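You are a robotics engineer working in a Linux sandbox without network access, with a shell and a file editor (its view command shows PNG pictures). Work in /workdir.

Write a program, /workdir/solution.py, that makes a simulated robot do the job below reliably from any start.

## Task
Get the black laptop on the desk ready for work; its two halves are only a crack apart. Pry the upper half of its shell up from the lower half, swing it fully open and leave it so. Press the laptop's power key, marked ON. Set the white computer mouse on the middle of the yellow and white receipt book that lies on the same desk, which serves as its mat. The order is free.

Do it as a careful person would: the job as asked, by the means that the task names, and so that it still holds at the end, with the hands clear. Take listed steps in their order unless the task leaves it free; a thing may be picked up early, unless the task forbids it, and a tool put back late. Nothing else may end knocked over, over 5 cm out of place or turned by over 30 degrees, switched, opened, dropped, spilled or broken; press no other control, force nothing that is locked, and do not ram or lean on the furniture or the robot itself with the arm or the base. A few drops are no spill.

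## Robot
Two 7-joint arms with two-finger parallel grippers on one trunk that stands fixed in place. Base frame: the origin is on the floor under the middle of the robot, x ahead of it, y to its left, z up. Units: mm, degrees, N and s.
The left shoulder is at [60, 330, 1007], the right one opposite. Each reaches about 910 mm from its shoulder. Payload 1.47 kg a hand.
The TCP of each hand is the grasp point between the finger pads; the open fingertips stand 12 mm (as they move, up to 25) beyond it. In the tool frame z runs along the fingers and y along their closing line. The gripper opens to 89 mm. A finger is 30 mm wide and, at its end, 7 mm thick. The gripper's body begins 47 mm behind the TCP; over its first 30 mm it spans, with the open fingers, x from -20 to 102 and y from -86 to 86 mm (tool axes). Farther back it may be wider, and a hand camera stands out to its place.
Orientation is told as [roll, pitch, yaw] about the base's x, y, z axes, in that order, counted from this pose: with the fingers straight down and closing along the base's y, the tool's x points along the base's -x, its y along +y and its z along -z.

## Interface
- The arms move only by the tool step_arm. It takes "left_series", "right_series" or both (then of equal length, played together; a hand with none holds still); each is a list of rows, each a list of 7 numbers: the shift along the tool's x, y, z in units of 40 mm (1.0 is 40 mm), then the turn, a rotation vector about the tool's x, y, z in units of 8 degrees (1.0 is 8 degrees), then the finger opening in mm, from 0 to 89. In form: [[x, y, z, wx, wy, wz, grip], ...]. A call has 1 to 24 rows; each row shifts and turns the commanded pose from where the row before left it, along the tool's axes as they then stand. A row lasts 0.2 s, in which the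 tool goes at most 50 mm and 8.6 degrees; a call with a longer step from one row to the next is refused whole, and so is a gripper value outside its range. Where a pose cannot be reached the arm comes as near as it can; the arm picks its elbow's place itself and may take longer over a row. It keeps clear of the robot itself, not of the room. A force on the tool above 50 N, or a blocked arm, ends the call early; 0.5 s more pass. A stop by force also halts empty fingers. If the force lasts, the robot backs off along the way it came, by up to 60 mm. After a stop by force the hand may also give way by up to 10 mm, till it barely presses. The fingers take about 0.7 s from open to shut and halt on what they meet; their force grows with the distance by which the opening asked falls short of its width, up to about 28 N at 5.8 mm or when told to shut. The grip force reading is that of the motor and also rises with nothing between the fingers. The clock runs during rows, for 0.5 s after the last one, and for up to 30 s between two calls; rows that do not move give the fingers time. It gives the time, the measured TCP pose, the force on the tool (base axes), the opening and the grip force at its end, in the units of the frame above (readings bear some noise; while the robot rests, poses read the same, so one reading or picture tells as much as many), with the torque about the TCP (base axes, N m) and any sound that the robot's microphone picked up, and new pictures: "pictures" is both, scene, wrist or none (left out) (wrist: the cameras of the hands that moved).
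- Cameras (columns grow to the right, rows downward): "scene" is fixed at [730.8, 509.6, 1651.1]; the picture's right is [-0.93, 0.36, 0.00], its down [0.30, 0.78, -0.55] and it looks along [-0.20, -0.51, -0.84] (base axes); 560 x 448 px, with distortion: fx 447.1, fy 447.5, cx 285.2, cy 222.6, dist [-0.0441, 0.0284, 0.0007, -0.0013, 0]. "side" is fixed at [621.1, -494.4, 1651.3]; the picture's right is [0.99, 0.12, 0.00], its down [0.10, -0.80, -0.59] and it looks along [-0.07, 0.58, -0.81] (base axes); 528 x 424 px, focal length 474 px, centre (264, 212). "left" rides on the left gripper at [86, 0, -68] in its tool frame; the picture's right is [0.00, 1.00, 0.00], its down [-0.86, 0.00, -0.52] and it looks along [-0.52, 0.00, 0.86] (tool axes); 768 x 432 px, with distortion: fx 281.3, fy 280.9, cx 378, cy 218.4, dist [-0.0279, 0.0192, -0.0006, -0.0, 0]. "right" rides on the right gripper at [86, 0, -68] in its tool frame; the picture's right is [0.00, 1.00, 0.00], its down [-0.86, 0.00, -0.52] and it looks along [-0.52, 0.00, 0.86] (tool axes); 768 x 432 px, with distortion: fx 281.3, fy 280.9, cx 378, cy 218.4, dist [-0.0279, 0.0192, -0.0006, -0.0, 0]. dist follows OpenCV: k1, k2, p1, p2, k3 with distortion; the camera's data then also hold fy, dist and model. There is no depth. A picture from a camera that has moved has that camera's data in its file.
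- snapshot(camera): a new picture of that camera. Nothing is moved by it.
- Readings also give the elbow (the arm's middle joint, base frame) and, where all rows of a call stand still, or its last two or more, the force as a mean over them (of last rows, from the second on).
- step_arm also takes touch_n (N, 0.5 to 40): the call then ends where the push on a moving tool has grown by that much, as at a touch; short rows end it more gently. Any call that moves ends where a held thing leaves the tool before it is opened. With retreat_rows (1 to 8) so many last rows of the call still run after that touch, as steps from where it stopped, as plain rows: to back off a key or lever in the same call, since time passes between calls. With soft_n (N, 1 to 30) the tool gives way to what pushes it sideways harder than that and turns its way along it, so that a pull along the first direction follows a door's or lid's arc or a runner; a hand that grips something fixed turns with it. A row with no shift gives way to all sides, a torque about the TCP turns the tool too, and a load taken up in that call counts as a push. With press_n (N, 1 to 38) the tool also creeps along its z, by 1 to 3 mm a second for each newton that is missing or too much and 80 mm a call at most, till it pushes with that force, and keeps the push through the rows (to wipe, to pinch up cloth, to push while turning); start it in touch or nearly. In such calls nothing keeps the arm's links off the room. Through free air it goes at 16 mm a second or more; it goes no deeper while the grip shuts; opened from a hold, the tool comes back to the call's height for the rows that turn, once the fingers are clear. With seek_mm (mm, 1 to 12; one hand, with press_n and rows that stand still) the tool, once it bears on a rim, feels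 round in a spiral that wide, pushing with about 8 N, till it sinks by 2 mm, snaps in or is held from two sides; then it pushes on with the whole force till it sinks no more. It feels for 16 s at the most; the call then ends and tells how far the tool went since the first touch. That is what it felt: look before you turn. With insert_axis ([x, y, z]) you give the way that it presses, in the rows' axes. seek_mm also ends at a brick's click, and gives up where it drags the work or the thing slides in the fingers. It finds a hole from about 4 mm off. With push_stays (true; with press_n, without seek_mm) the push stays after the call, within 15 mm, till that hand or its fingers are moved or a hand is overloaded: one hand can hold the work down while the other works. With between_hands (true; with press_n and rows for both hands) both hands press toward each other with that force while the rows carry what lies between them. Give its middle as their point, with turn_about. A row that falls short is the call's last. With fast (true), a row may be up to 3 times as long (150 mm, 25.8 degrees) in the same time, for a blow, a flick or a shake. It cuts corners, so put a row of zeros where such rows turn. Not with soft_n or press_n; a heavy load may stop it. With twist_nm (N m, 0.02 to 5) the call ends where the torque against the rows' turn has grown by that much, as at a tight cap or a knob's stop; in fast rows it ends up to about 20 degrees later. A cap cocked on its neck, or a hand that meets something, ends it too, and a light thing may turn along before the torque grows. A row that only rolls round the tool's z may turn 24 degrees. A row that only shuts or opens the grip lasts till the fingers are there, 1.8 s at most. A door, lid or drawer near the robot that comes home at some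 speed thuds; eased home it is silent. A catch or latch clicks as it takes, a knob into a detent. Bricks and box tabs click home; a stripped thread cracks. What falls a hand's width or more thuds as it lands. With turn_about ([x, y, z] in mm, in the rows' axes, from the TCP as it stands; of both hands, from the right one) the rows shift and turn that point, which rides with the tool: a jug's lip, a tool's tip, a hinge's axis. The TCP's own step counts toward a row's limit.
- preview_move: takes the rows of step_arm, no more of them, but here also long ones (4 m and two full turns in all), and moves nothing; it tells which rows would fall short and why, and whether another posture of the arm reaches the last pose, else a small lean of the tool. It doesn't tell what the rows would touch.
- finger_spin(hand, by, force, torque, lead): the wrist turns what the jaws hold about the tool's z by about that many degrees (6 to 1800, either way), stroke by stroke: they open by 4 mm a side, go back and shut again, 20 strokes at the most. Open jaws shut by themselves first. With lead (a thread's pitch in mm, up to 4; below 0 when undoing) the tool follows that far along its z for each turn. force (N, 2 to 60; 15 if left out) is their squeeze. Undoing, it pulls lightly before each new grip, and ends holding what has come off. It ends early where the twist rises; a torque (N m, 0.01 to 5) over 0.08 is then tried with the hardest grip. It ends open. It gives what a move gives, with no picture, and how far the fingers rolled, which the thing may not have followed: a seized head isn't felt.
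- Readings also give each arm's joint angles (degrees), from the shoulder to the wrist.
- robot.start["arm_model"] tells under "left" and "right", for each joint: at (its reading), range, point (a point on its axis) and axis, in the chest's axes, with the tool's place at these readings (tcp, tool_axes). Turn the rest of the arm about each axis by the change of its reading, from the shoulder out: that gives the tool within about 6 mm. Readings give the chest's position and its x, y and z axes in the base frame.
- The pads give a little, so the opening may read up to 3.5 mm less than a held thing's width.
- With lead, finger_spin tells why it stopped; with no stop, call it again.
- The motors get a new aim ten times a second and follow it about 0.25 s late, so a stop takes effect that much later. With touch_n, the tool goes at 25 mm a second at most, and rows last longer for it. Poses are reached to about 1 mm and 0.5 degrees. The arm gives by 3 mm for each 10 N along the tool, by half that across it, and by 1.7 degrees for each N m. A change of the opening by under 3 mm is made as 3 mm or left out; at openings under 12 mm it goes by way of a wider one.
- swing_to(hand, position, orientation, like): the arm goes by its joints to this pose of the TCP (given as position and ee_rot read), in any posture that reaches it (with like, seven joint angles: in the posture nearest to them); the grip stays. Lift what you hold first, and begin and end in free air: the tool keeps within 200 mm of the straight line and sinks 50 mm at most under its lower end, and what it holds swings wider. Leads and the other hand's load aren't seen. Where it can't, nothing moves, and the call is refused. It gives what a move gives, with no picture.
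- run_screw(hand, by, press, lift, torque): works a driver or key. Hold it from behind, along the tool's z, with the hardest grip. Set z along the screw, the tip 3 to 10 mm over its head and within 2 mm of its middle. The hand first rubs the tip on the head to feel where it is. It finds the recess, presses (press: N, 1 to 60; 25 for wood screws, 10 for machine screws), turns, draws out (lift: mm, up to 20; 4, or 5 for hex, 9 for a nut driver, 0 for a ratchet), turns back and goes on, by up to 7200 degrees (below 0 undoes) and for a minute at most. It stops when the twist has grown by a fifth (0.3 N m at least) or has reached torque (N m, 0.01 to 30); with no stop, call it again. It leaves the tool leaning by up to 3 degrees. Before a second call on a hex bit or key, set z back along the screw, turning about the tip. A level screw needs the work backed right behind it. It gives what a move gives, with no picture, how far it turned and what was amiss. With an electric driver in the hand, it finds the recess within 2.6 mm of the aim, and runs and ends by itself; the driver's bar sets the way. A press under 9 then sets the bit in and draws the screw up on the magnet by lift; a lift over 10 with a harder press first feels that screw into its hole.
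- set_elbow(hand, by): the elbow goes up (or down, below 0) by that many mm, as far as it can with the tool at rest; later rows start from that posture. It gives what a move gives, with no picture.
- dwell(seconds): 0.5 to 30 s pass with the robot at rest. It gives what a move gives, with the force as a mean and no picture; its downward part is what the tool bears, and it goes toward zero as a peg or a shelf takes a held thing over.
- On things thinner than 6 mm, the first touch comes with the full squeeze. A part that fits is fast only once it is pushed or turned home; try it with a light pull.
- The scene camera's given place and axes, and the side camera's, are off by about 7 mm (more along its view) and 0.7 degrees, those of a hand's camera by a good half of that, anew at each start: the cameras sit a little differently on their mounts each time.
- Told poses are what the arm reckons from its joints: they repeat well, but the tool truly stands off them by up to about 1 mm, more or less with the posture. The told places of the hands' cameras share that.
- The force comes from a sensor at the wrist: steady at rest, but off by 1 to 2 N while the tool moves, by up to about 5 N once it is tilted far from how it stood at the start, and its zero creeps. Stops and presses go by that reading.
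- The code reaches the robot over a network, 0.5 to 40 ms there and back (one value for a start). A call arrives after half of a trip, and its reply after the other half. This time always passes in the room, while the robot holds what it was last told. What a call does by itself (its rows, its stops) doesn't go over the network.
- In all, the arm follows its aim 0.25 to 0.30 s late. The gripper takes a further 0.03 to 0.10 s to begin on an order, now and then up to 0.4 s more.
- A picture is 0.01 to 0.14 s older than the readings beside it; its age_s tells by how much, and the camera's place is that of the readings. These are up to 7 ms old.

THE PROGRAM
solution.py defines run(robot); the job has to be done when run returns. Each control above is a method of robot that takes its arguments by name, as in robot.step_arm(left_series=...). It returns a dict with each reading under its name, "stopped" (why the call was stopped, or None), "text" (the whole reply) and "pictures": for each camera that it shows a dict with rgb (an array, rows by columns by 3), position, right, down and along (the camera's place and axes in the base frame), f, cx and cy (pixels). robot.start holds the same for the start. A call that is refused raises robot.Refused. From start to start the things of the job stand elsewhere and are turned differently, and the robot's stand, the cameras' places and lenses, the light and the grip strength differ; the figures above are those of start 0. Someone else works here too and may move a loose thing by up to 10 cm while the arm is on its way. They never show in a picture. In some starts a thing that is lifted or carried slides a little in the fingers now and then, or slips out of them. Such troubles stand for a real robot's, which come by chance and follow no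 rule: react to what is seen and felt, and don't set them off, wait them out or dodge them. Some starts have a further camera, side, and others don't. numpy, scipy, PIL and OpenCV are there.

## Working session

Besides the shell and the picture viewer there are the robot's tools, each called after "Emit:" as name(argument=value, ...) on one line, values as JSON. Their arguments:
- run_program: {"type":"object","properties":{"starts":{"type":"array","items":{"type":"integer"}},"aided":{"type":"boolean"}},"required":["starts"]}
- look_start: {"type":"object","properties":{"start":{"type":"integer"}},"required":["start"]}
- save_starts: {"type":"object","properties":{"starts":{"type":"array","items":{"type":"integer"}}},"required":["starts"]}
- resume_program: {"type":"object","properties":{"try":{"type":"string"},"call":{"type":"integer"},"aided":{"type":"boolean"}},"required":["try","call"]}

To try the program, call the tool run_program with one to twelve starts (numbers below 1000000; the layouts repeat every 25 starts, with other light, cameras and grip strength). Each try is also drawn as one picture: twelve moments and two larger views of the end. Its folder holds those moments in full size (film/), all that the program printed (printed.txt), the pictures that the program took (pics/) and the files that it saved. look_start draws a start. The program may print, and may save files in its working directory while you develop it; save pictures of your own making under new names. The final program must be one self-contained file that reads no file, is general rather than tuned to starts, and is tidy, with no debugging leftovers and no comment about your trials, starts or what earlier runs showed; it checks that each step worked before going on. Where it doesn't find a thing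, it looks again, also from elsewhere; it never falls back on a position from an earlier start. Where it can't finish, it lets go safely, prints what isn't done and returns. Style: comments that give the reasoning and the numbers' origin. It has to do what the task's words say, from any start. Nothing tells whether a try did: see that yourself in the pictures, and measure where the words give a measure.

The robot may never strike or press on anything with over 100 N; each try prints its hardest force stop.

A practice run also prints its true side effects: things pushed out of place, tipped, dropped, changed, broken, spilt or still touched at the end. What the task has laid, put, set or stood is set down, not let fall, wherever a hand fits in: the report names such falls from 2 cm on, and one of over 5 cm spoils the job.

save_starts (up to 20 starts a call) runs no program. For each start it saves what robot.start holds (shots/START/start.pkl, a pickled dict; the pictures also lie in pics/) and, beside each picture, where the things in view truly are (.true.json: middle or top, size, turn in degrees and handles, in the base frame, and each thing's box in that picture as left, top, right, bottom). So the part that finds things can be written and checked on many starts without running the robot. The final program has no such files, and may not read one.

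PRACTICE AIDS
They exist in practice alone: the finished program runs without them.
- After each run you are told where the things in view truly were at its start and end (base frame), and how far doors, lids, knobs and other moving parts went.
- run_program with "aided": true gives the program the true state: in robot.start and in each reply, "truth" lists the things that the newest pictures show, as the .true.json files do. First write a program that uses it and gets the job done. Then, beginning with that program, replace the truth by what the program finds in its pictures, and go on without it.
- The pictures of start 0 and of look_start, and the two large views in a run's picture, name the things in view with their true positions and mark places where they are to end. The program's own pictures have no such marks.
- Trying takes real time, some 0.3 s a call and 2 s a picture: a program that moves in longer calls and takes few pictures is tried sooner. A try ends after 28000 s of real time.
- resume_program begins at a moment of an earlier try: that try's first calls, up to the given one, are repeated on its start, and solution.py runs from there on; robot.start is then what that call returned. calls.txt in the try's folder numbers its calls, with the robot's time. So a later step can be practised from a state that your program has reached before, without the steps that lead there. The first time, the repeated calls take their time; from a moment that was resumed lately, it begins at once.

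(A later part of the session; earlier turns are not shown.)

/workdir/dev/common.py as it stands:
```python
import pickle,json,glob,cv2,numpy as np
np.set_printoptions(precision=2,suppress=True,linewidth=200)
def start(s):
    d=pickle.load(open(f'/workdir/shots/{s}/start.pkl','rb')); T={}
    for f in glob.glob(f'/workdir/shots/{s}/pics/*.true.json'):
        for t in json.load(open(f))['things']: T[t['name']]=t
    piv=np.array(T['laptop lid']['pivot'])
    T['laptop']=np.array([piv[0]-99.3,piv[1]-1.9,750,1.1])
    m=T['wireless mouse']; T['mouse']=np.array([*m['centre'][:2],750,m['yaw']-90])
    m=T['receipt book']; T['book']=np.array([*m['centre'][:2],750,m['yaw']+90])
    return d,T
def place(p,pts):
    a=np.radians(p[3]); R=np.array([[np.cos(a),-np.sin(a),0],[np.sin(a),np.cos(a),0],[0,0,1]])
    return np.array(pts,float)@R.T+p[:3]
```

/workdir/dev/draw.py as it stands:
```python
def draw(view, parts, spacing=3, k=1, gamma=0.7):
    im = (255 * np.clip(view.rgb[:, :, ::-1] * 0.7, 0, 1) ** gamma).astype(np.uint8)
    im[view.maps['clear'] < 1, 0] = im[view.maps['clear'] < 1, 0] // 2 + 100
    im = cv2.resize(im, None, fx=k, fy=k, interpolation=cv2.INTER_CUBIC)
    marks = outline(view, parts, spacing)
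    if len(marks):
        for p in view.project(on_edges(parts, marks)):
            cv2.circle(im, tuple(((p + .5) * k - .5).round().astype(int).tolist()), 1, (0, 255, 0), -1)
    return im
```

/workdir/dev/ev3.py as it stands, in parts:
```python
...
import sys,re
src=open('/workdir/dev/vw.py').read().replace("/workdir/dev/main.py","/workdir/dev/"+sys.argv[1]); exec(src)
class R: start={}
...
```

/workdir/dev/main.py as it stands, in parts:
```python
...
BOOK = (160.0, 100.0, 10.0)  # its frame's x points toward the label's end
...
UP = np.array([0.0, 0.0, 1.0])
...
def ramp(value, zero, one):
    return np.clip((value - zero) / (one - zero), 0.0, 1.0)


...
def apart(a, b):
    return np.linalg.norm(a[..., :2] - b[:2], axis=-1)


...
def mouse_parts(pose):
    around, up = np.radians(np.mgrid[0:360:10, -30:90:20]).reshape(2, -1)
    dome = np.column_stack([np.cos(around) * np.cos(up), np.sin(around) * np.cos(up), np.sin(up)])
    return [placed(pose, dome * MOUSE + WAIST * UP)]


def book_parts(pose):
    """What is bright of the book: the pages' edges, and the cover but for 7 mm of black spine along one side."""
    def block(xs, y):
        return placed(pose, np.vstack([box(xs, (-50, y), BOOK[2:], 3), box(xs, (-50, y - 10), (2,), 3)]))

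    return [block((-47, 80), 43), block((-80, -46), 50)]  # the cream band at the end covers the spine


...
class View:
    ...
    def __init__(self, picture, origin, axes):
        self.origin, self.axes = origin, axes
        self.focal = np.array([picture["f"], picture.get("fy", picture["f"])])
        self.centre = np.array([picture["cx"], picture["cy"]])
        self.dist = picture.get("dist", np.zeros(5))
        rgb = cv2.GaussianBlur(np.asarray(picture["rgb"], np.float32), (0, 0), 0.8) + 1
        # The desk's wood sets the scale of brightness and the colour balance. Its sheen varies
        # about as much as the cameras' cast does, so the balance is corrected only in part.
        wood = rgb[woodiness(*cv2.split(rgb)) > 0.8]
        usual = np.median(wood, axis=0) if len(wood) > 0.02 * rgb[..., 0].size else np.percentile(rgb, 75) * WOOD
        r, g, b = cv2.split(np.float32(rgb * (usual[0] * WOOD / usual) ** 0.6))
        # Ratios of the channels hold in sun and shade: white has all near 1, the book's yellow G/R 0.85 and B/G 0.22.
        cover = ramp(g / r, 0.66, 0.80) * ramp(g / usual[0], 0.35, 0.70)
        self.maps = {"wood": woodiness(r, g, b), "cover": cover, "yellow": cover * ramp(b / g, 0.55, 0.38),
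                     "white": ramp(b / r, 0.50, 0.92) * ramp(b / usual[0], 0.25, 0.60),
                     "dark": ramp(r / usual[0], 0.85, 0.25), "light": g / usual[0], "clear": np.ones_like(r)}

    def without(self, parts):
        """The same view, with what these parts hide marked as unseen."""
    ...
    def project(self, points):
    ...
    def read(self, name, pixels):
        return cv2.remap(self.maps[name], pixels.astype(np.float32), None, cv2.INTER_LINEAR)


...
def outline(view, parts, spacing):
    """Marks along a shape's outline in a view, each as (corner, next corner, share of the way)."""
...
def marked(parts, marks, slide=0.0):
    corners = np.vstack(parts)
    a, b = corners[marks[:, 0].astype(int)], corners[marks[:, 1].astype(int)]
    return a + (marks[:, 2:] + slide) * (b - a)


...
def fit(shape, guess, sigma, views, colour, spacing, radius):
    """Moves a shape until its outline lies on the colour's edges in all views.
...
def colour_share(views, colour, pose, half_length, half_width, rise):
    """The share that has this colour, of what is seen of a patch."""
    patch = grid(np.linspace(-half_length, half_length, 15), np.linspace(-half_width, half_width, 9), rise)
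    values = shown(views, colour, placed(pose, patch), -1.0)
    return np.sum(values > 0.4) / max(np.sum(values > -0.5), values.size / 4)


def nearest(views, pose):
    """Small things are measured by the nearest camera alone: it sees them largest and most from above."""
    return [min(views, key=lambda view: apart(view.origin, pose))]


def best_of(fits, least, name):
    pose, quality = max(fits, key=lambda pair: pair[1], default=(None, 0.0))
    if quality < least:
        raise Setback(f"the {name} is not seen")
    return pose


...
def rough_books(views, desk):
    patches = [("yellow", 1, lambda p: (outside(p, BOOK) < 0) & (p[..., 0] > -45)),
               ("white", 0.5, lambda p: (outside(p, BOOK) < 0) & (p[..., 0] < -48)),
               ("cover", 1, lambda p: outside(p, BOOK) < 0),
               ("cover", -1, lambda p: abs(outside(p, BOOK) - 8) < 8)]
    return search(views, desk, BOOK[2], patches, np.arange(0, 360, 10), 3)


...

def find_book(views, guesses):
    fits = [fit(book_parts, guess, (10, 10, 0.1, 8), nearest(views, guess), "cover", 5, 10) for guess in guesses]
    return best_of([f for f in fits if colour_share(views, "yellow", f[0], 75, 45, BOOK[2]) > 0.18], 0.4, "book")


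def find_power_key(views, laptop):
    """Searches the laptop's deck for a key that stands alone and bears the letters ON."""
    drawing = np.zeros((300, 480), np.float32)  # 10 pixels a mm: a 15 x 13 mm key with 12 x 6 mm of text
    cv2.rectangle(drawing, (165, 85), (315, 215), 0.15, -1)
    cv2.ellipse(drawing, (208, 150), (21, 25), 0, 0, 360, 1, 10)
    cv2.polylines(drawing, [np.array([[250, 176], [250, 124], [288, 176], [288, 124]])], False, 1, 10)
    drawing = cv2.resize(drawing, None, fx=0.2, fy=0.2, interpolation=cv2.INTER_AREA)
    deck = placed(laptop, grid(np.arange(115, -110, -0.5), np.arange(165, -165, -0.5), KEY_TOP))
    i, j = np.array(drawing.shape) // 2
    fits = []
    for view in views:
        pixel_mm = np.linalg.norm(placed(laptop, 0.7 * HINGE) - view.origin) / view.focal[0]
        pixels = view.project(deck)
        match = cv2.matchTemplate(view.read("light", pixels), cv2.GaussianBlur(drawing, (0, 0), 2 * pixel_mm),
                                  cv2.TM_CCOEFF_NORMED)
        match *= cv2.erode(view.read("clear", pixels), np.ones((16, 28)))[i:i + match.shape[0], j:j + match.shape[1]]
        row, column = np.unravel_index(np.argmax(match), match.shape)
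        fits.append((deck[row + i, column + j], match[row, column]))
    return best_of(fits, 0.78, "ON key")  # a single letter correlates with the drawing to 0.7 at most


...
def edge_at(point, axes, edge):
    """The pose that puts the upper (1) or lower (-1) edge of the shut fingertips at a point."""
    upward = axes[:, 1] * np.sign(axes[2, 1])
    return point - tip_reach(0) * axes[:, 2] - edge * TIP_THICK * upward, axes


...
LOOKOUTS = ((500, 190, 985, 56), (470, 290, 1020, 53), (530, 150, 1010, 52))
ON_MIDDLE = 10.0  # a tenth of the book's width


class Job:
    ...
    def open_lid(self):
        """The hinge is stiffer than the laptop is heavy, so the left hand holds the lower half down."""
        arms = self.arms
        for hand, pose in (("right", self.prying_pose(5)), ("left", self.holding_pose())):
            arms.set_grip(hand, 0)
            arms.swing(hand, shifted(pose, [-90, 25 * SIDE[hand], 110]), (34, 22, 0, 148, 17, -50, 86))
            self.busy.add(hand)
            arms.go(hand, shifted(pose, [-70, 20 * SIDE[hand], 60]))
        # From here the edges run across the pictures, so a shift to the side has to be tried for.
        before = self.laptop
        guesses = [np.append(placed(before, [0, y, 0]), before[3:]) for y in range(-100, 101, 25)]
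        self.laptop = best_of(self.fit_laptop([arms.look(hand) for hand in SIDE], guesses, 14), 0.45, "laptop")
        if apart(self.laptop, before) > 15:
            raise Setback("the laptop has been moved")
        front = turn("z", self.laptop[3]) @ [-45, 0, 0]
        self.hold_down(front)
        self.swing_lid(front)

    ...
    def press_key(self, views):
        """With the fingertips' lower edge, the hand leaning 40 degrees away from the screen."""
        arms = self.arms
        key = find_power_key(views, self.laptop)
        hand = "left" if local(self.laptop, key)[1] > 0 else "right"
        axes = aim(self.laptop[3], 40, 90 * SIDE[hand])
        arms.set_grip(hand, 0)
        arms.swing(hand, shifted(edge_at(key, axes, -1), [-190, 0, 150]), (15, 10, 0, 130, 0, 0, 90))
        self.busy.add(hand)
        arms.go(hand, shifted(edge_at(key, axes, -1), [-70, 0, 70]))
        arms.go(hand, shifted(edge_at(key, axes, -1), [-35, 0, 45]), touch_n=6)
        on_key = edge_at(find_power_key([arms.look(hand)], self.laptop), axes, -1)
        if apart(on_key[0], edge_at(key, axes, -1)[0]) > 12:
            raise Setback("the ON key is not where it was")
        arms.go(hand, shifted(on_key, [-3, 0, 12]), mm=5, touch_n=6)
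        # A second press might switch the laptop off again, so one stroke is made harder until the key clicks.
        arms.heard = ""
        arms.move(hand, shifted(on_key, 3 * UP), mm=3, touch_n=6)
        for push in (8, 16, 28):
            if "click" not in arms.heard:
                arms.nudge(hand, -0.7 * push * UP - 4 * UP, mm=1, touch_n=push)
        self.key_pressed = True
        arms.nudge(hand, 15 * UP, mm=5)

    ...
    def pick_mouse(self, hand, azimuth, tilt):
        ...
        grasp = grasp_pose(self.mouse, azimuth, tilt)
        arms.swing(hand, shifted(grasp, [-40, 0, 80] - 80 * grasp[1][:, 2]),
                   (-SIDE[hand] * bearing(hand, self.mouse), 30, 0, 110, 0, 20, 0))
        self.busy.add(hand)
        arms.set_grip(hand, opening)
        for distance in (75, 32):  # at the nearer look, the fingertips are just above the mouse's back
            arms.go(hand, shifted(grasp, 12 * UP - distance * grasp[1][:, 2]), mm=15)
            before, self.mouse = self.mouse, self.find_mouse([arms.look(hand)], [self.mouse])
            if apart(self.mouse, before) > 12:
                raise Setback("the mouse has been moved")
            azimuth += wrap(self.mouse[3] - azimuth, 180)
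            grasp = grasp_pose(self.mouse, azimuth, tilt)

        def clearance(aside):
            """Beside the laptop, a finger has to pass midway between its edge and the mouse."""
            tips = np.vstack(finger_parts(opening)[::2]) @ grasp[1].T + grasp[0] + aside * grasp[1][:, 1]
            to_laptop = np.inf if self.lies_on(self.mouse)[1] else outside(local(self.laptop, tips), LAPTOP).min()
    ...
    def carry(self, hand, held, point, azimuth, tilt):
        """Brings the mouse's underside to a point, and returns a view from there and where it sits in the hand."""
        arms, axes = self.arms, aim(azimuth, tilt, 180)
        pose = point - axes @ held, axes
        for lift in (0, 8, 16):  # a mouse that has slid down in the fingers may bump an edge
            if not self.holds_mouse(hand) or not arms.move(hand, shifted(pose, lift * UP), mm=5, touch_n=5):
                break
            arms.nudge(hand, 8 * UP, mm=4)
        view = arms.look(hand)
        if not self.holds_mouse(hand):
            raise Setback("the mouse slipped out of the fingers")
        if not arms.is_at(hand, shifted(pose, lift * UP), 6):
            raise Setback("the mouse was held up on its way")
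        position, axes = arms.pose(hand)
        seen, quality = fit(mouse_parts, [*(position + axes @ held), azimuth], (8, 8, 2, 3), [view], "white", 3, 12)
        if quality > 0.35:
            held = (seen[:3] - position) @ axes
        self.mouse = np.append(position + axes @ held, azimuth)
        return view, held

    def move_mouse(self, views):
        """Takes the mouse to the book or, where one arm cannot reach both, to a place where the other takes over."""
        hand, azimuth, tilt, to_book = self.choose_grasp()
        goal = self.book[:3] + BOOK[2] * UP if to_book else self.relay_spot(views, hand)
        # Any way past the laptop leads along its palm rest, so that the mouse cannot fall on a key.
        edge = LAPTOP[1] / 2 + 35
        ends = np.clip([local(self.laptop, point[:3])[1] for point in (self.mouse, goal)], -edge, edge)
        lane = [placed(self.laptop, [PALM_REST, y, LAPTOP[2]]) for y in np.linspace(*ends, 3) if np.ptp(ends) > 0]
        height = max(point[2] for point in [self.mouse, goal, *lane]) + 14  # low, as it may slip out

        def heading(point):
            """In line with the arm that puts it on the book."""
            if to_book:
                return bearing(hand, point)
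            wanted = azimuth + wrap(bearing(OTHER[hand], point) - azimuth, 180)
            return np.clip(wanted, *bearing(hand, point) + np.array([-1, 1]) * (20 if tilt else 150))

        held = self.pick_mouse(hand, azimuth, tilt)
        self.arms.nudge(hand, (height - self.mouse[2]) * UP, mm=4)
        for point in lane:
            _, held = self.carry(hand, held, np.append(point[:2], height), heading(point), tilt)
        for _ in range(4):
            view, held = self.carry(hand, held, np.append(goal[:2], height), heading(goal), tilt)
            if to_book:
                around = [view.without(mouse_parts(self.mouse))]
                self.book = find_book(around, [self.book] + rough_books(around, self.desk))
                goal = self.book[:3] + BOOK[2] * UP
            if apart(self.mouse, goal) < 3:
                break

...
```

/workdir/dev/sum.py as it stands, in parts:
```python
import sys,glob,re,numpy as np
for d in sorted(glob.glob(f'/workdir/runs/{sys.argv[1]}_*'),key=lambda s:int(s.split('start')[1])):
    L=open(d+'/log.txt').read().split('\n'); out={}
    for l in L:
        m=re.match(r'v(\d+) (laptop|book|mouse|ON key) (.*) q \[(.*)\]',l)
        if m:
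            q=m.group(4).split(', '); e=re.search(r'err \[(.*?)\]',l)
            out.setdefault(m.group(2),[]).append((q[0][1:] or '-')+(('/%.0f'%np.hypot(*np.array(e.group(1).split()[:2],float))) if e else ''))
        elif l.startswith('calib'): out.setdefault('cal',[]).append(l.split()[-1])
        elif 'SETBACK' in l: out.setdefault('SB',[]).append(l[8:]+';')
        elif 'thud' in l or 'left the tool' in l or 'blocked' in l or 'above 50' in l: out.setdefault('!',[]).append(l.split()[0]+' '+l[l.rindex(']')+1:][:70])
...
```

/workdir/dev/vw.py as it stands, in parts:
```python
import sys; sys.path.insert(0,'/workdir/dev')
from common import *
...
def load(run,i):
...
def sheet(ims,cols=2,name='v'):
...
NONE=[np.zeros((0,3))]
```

View /workdir/dev/v.jpg

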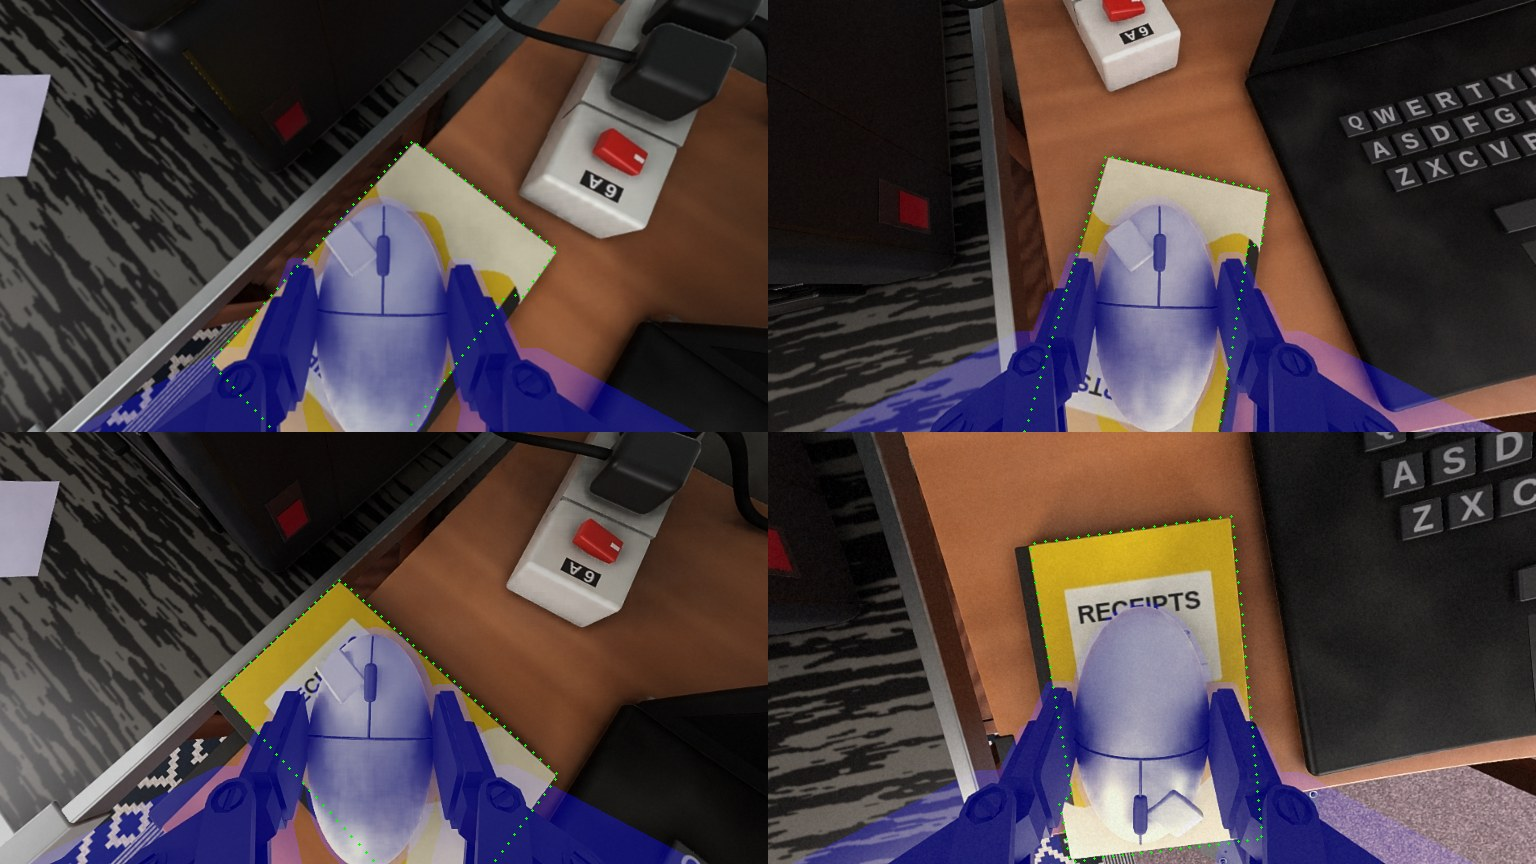

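```bash
cd /workdir && python - <<'E'
s=open('dev/main.py').read()
def rep(a,b):
    global s
    assert s.count(a)==1,(s.count(a),a); s=s.replace(a,b)
a=s.index('def find_book'); b=s.index('def find_power_key')
s=s[:a]+'''def find_book(views, guesses):
    """Bright edges beside the book can take a fit too, but then the cover does not fill it."""
    fits = []
    for guess in guesses:
        view = nearest(views, guess)
        pose, quality = fit(book_parts, guess, (10, 10, 0.1, 8), view, "cover", 5, 10)
        filled, yellow = (colour_share(view, colour, pose, 78, 41, BOOK[2]) for colour in ("cover", "yellow"))
        if yellow > 0.03:  # little is seen of it past a mouse in the hand
            fits.append((pose, quality * filled ** 3))
    return best_of(fits, 0.45, "book")


'''+s[b:]
rep('np.linspace(-half_length, half_length, 15), np.linspace(-half_width, half_width, 9)','np.linspace(-half_length, half_length, 31), np.linspace(-half_width, half_width, 15)')
open('dev/main.py','w').write(s)
E
(OMP_NUM_THREADS=1 python dev/ev3.py main.py '01[1-3]_*' > dev/a.txt 2>&1 &) ; OMP_NUM_THREADS=1 python dev/ev3.py main.py '014_*' | grep -E "^book"; sleep 25; echo; grep -E "^book" dev/a.txt; cat dev/main.py dev/log.py > solution.py
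sed -i 's/q\[0\]\[1:\] or/q[0].replace("0.",".",1) if q[0][:1]=="0" else q[0] or/' dev/sum.py
grep -n -B8 -A8 "left the tool" runs/014_start7/log.txt | cut -c1-200; grep -E "^v.. (mouse|held|book)" runs/014_start9/log.txt | tail -12| cut -c1-140
```

```text
book survey 30 med 2.6 yaw max 1.0 worst [('014_start13:13', 3.8), ('014_start13:8', 3.7), ('014_start13:21', 3.6)] lowq [('014_start5:22', 0.83), ('014_start10:22', 0.85)] rival 0.60 margin 0.33
book carry 13 med 1.0 yaw max 0.4 worst [('014_start9:30', 1.6), ('014_start13:19', 1.2), ('014_start9:25', 1.1)] lowq [('014_start7:20', 0.74), ('014_start8:19', 0.77)] rival 0.18 margin 0.62

book survey 37 med 1.7 yaw max 1.5 worst [('012_start11:21', 4.8), ('011_start15:26', 4.6), ('011_start15:17', 4.4)] lowq [('013_start5:35', 0.68), ('013_start5:26', 0.75)] rival 0.60 margin 0.25
book carry 15 med 1.0 yaw max 0.5 worst [('012_start11:18', 10.4), ('012_start11:19', 10.0), ('013_start6:18', 9.8)] lowq [('012_start0:14', 0.68), ('013_start2:20', 0.77)] rival 0.85 margin 0.00
76-       118.2 step_ r  [ 559.7 -357.2  844.5] F [ 0.4 -0.8 -0.2] op 67.7 q [-26  14  22 153  -1 -31  -7]  
77-v09 mouse [ 617.8 -357.6  750.8    1.2] err [-1.2 -0.6  0.8  0.2] q [0.95]
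78-       120.4 step_ r  [ 590.4 -358.8  813.2] F [ 0.6 -1.  -0.3] op 67.7 q [-23  24  19 146   2 -34 -11]  
79-v10 mouse [ 618.9 -357.5  750.8    1.8] err [-0.1 -0.5  0.8  0.8] q [0.82]
80-       123.1 step_ r {'touch_n': 4} [ 615.2 -357.5  806.4] F [ 0.5 -1.  -0.2] op 67.7 q [-21  28  18 141   2 -32 -13]  
81-       125.6 step_ r {'touch_n': 4} [ 613.6 -358.7  779. ] F [ 0.4 -1.  -0.3] op 67.7 q [-21  33  17 140   1 -36 -13]  
82-       127.0 step_ r  [ 613.6 -357.8  778.9] F [ 0.6 -0.8 -0.1] op 55.6 q [-20  33  17 140   2 -36 -13]  
83-       129.0 step_ r  [ 613.4 -358.   803.7] F [ 0.5 -0.9 -1.1] op 55.6 q [-21  28  18 141   2 -32 -12]  
84:       133.5 step_ r {'touch_n': 5} [ 607.4 -256.3  804.9] F [ 0.6 -0.8 -0.2] op 47.6 q [ -9  28  19 141   9 -34 -14] stopped in row 21 (right hand): the held thing left the tool; the commanded pos
85-       134.6 step_ r  [ 607.5 -256.2  812.6] F [ 0.7 -1.1 -0.4] op 47.6 q [ -9  26  19 142   9 -33 -14]  
86-SETBACK the mouse slipped out of the fingers
87-       136.7 step_ r  [ 607.5 -256.3  812.4] F [ 0.6 -1.  -0.4] op 70.4 q [ -9  26  19 142   9 -33 -14]  
88-       138.4 step_ r  [ 557.9 -264.2  862.2] F [ 0.5 -0.9 -0.4] op 70.4 q [-15  10  23 154   4 -28  -7]  
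89-       139.3 step_ r  [ 558.  -264.6  911.1] F [ 0.5 -1.2 -0.3] op 70.4 q [-22  -1  25 153 -14 -18   9]  
90-       140.8 swing r  [ 469.7 -289.7 1020.2] F [ 0.6 -1.  -0.4] op 70.4 q [ 10 -39  -6 169  -4  -3  -1]  
91-       141.8 step_ r  [ 469.8 -289.6 1020.3] F [ 0.5 -1.1 -0.5] op 88.4 q [ 10 -39  -6 169  -4  -2  -1]  
92-       143.1 swing l  [ 470.4  289.6 1019.9] F [-0.2 -0.5  0.5] op 88.7 q [  9 -39  -3 169   5  -3  -7]  
v24 held [ 2.2 -2.3 11.1 -3.1] err [  7.7  -4.3  14.2 178.4] 0.42
v24 book [693.  291.4 750.1  -3.4] err [-1.   0.4  0.1 -0.4] q [1.0, 1.0, 0.59, 0.54]
v25 held [ 2.5 -1.9  8.7  0.1] err [ 10.6  -7.3  22.3 181.6] 0.46
v25 book [693.1 290.9 750.1  -3. ] err [-0.9 -0.1  0.1 -0. ] q [1.0, 0.98, 0.94, 0.52]
v27 book [692.4 289.1 750.2  -3.5] err [-1.6 -1.9  0.2 -0.5] q [0.98, 0.39]
v27 mouse [683.3 294.2 760.2  -5.9] err [ -1.7  -1.8   0.2 179.1] q [0.88, 0.77, 0.73, 0.66, 0.59]
v28 mouse [686.3 294.9 760.2  -6.6] err [  1.3  -1.1   0.2 178.4] q [0.77]
v29 mouse [687.3 295.1 760.2  -7.9] err [  2.3  -0.9   0.2 177.1] q [0.71]
v30 held [ 4.8 -0.4  0.9 -7.1] err [  8.   -0.8   1.4 171.2] 0.24
v30 book [692.8 290.1 750.2  -2.9] err [-1.2 -0.9  0.2  0.1] q [0.77, 0.75, 0.33, 0.06]
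v32 book [692.5 289.4 750.2  -3.4] err [-1.5 -1.6  0.2 -0.4] q [0.99, 0.64]
v32 mouse [690.1 288.2 760.2  -0.2] err [  0.1  -1.8   0.2 181.8] q [0.86, 0.79, 0.64, 0.57, 0.34]
```

```bash
cd /workdir && sed -n '/^v20/,/^v27/p' runs/014_start9/log.txt | cut -c1-190; python - <<'E'
exec(open('/workdir/dev/vw.py').read())
ims=[]
for i in (21,23,24,25,29,30):
    v=load('014_start9',i); t=v.true['mouse']; p,R=v.d['tool']; print(i,t.round(1),((t[:3]-p)@R).round(1))
    ims.append(draw(v,mouse_parts(t),spacing=5,gamma=1)[100:,180:580])
sheet(ims,3)
E
```

```text
v20 held [ 0.2 -0.8 -0.4 -1.4] err [ -0.9   0.4  -0.  180.8] 0.87
       194.6 step_ l {'touch_n': 5} [634.3 -32.2 803.8] F [-0.3 -0.3 -1.1] op 55.2 q [ 32  38   0 100   0  16   0]  
       197.9 step_ l {'touch_n': 5} [632.6  36.8 803.7] F [-0.1 -0.3 -1.5] op 55.2 q [ 27  33   0 110   1  12  -1]  
v21 held [ 0.4  0.  -0.4 -2. ] err [ -0.7  -0.2  -0.2 179.9] 0.78
       204.3 step_ l {'touch_n': 5} [629.5 155.4 804.3] F [-0.2 -0.5 -0.8] op 55.2 q [ 19  26  -2 122   4   7  -2]  
       207.7 step_ l {'touch_n': 5} [627.7 223.5 803.9] F [-0.4 -0.2 -1.2] op 55.2 q [ 14  24  -2 126   5   4  -4]  
v22 held [-0.1 -0.2 -0.4 -0.8] err [ -0.5  -0.7  -1.3 180.7] 0.58
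       213.1 step_ l {'touch_n': 5} [688.8 290.  804.2] F [ 0.1 -0.4 -1.4] op 55.2 q [  8  31  -4 114   6  11  -4]  
v23 held [ 6.4 -1.8  3.5 -6.1] err [  5.7  -2.    2.3 175.2] 0.37
v23 book [693.1 291.2 750.2  -3.4] err [-0.9  0.2  0.2 -0.4] q [1.0, 1.0, 1.0, 0.55]
       215.7 step_ l {'touch_n': 5} [683.3 293.5 801. ] F [ 0.  -0.9 -1.1] op 55.2 q [  6  31  -2 115   7   9  -5]  
v24 held [ 2.2 -2.3 11.1 -3.1] err [  7.7  -4.3  14.2 178.4] 0.42
v24 book [693.  291.4 750.1  -3.4] err [-1.   0.4  0.1 -0.4] q [1.0, 1.0, 0.59, 0.54]
       218.4 step_ l {'touch_n': 5} [681.  296.4 789.5] F [-0.2 -0.1 -0.8] op 55.2 q [  6  32  -3 115   7   8  -6]  
v25 held [ 2.5 -1.9  8.7  0.1] err [ 10.6  -7.3  22.3 181.6] 0.46
v25 book [693.1 290.9 750.1  -3. ] err [-0.9 -0.1  0.1 -0. ] q [1.0, 0.98, 0.94, 0.52]
       221.1 step_ l {'touch_n': 3} [680.9 295.9 789.2] F [-0.3 -0.6 -0.1] op 54.8 q [  6  32  -3 115   7   8  -6] stopped in row 3 (left hand): TOUCH now li 
       222.2 step_ l {'touch_n': 3} [681.  296.  789.2] F [ 0.  -0.5 -0.2] op 54.8 q [  6  32  -3 115   7   8  -6] stopped in row 3 (left hand): TOUCH now li 
       223.1 step_ l  [681.  296.  789.1] F [-0.1 -0.4 -0.6] op 70.0 q [  6  32  -3 115   7   8  -6]  
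       224.9 step_ l  [650.8 298.4 852.2] F [-0.4 -0.4 -0.7] op 70.0 q [  8  20  -4 122   5  14  -4]  
       226.2 step_ l  [599.2 298.2 910.6] F [-0.3 -0.2 -0.6] op 70.0 q [ 10   4  -6 132   1  19  -1]  
       228.0 swing l  [ 469.8  290.  1020.3] F [-0.3 -0.4 -0.7] op 70.0 q [ 10 -39  -6 169  -1  -2  -4]  
       229.1 swing r  [ 470.  -289.7 1019.8] F [0.3 0.  0.2] op 88.8 q [  8 -39  -2 169   5  -2  -7]  
       230.3 step_ l  [ 470.2  290.1 1020.2] F [-0.2 -0.4 -0.7] op 88.8 q [ 10 -39  -6 169  -1  -2  -4]  
  letters 7 True [2591, 2453]
  letters 34 True [1418, 1978]
  letters 58 True [1602, 1259]
v27 laptop [718.6  36.2 750.2   1.   94.9] err [ 0.1  0.2  0.2 -0.1 -0.1] q [0.69]
21 [ 637.   35.  775. -209.] [-8.3 -0.5 27.9]
23 [ 693.  290.  776. -185.] [-7.9  0.  27.4]
24 [ 688.  293.  772. -185.] [-8.1  0.  28.2]
25 [ 685.  297.  761. -185.] [-8.2 -0.9 27.6]
29 [ 685.  296.  760. -185.] [-1.2 -0.8 68.2]
30 [ 689.  289.  774. -182.] [-3.1 -0.1 24.4]
```

View /workdir/dev/v.jpg

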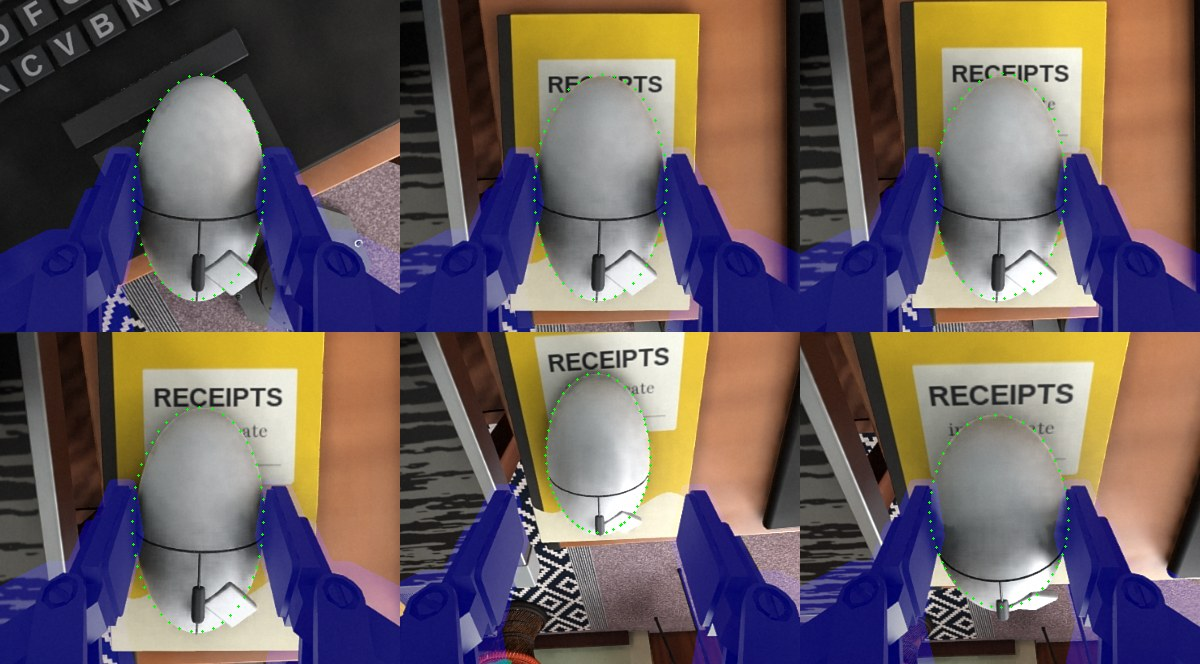

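```bash
cd /workdir && python - <<'E'
s=open('dev/main.py').read()
def rep(a,b):
    global s
    assert s.count(a)==1,(s.count(a),a); s=s.replace(a,b)
rep('''        if quality > 0.35:
''','''        if quality > 0.6:  # otherwise the book's label hides its ends, and the last reading stands
''')
rep('''        cover = ramp(g / r, 0.66, 0.80) * ramp(g / usual[0], 0.35, 0.70)
''','''        # Grey has the ratios of white, so the less yellow a colour is, the brighter it has to be for the cover.
        cover = ramp(g / r, 0.66, 0.80) * ramp((g - 0.45 * b) / usual[0], 0.28, 0.52)
''')
open('dev/main.py','w').write(s)
E
(OMP_NUM_THREADS=1 python dev/ev3.py main.py '01[1-3]_*' > dev/a.txt 2>&1 &) ; OMP_NUM_THREADS=1 python dev/ev3.py main.py '014_*' | grep -E "^book"; sleep 25; echo; grep -E "^book" dev/a.txt; cat dev/main.py dev/log.py > solution.py
```

```text
book survey 30 med 2.5 yaw max 0.6 worst [('014_start13:13', 3.7), ('014_start13:21', 3.6), ('014_start13:8', 3.5)] lowq [('014_start5:22', 0.88), ('014_start10:22', 0.9)] rival 0.49 margin 0.49
book carry 13 med 1.0 yaw max 0.4 worst [('014_start9:30', 1.5), ('014_start13:19', 1.3), ('014_start9:25', 1.1)] lowq [('014_start7:20', 0.8), ('014_start10:20', 0.84)] rival 0.19 margin 0.65

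book survey 37 med 1.8 yaw max 0.9 worst [('012_start11:21', 5.0), ('011_start15:26', 4.7), ('011_start15:17', 4.4)] lowq [('013_start4:19', 0.67), ('013_start5:35', 0.73)] rival 0.52 margin 0.25
book carry 15 med 1.0 yaw max 0.7 worst [('012_start11:18', 10.2), ('012_start11:19', 9.9), ('013_start6:18', 9.5)] lowq [('012_start0:14', 0.7), ('012_start11:19', 0.78)] rival 0.80 margin 0.00
```

```bash
cd /workdir && python - <<'E'
exec(open('/workdir/dev/vw.py').read())
ims=[]
for r,i in (('012_start11',18),('013_start6',18),('013_start4',19)):
    v=load(r,i); t=v.true['book']; v=v.without(mouse_parts(v.true['mouse']))
    F=[fit(book_parts,g,(10,10,.1,8),[v],'cover',5,10) for g in [t+[2,2,0,1]]+rough_books([v],750.)]
    print(r,[((f[0]-t).round(1).tolist(),round(float(f[1]),2),round(float(colour_share([v],'cover',f[0],78,41,10)),2)) for f in F])
    m=cv2.cvtColor((v.maps['cover']*255).astype(np.uint8),8); f=find_book([v],[f[0] for f in F])
    for col,p in (((0,255,0),t),((0,0,255),f)):
        parts=book_parts(p)
        for q in v.project(marked(parts,outline(v,parts,5))): cv2.circle(m,tuple(q.round().astype(int).tolist()),1,col,-1)
    ims+=[draw(v,NONE,gamma=1)[60:400,100:600],m[60:400,100:600]]
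sheet(ims)
E
```

```text
012_start11 [([-0.8, -0.4, -0.0, 0.2], 0.88, 0.89), ([6.1, 35.0, 0.0, 180.0], 0.47, 0.66), ([-0.9, 10.1, -0.0, 0.1], 0.88, 0.97), ([-4.4, 54.0, 0.0, 230.0], 0.19, 0.56)]
013_start6 [([-0.2, -0.7, -0.0, 0.0], 0.81, 0.98), ([6.5, 30.1, 0.0, 180.3], 0.17, 0.71), ([-0.3, 9.5, -0.0, -0.0], 0.85, 0.98), ([0.9, 53.2, -0.0, 222.3], 0.15, 0.57)]
013_start4 [([-0.6, 0.6, 0.0, 1.0], 0.75, 1.0), ([-2.3, 0.3, 0.0, -0.1], 0.67, 1.0), ([-0.6, 12.1, 0.0, 0.9], 0.5, 0.95), ([-2.5, 2.0, 0.0, 0.6], 0.78, 1.0)]
```

View /workdir/dev/v.jpg

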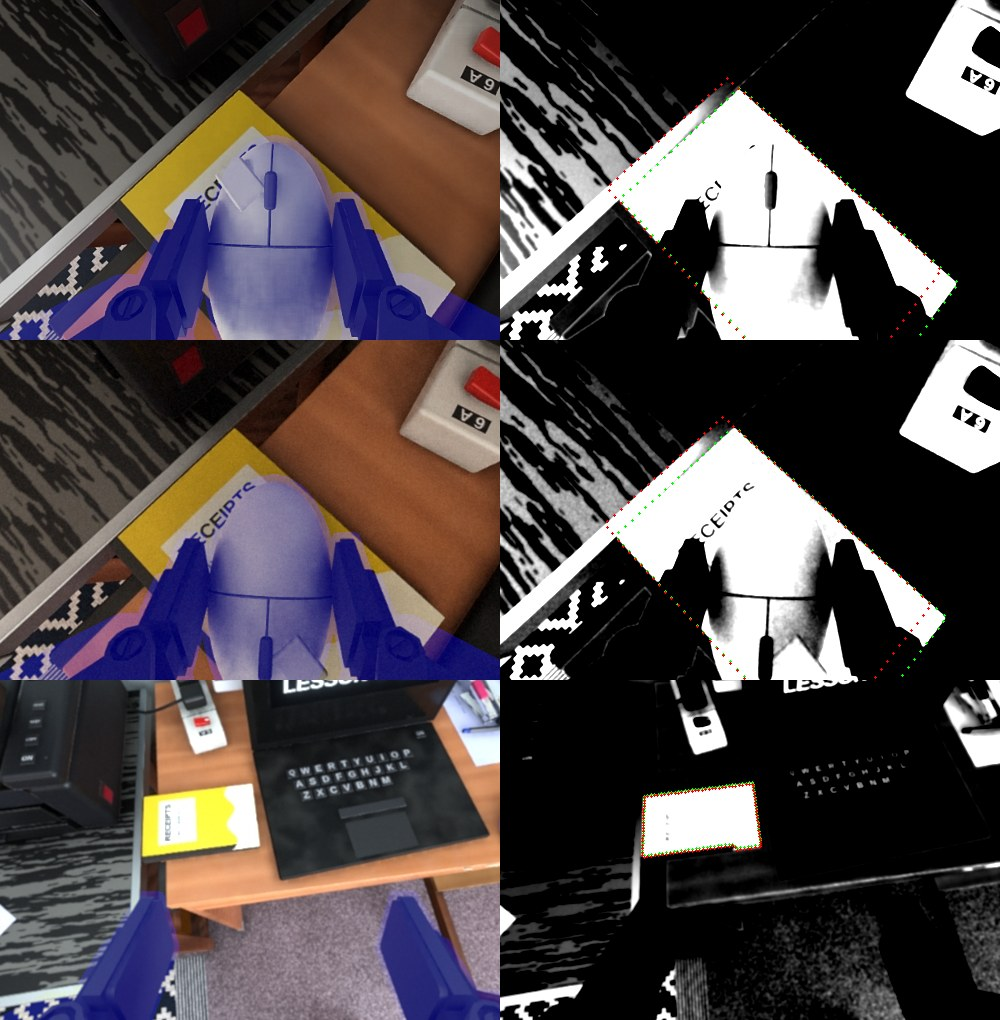

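```bash
cd /workdir && python - <<'E'
s=open('dev/main.py').read()
def rep(a,b):
    global s
    assert s.count(a)==1,(s.count(a),a); s=s.replace(a,b)
rep('''                self.book = find_book(around, [self.book] + rough_books(around, self.desk))
                goal = self.book[:3] + BOOK[2] * UP
''','''                seen = find_book(around, [self.book] + rough_books(around, self.desk))
                if apart(seen, self.book) > MOVED:  # half hidden, it is seen less exactly than in the survey
                    self.book, goal = seen, seen[:3] + BOOK[2] * UP
''')
rep('''ON_MIDDLE = 10.0  # a tenth of the book's width
''','''ON_MIDDLE = 10.0  # a tenth of the book's width
MOVED = 15.0  # more than two looks at a resting thing differ by
''')
rep('if apart(self.laptop, before) > 15:','if apart(self.laptop, before) > MOVED:')
rep('if apart(on_key[0], edge_at(key, axes, -1)[0]) > 12:','if apart(on_key[0], edge_at(key, axes, -1)[0]) > MOVED:')
rep('if apart(self.mouse, before) > 12:','if apart(self.mouse, before) > MOVED:')
rep('''        # Grey has the ratios of white, so the less yellow a colour is, the brighter it has to be for the cover.
''','''        # Grey has the ratios of white, so the less yellow a colour is, the brighter it must be to count as cover.
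''')
open('dev/main.py','w').write(s)
E
cat dev/main.py dev/log.py > solution.py
```

```text
(no output)
```

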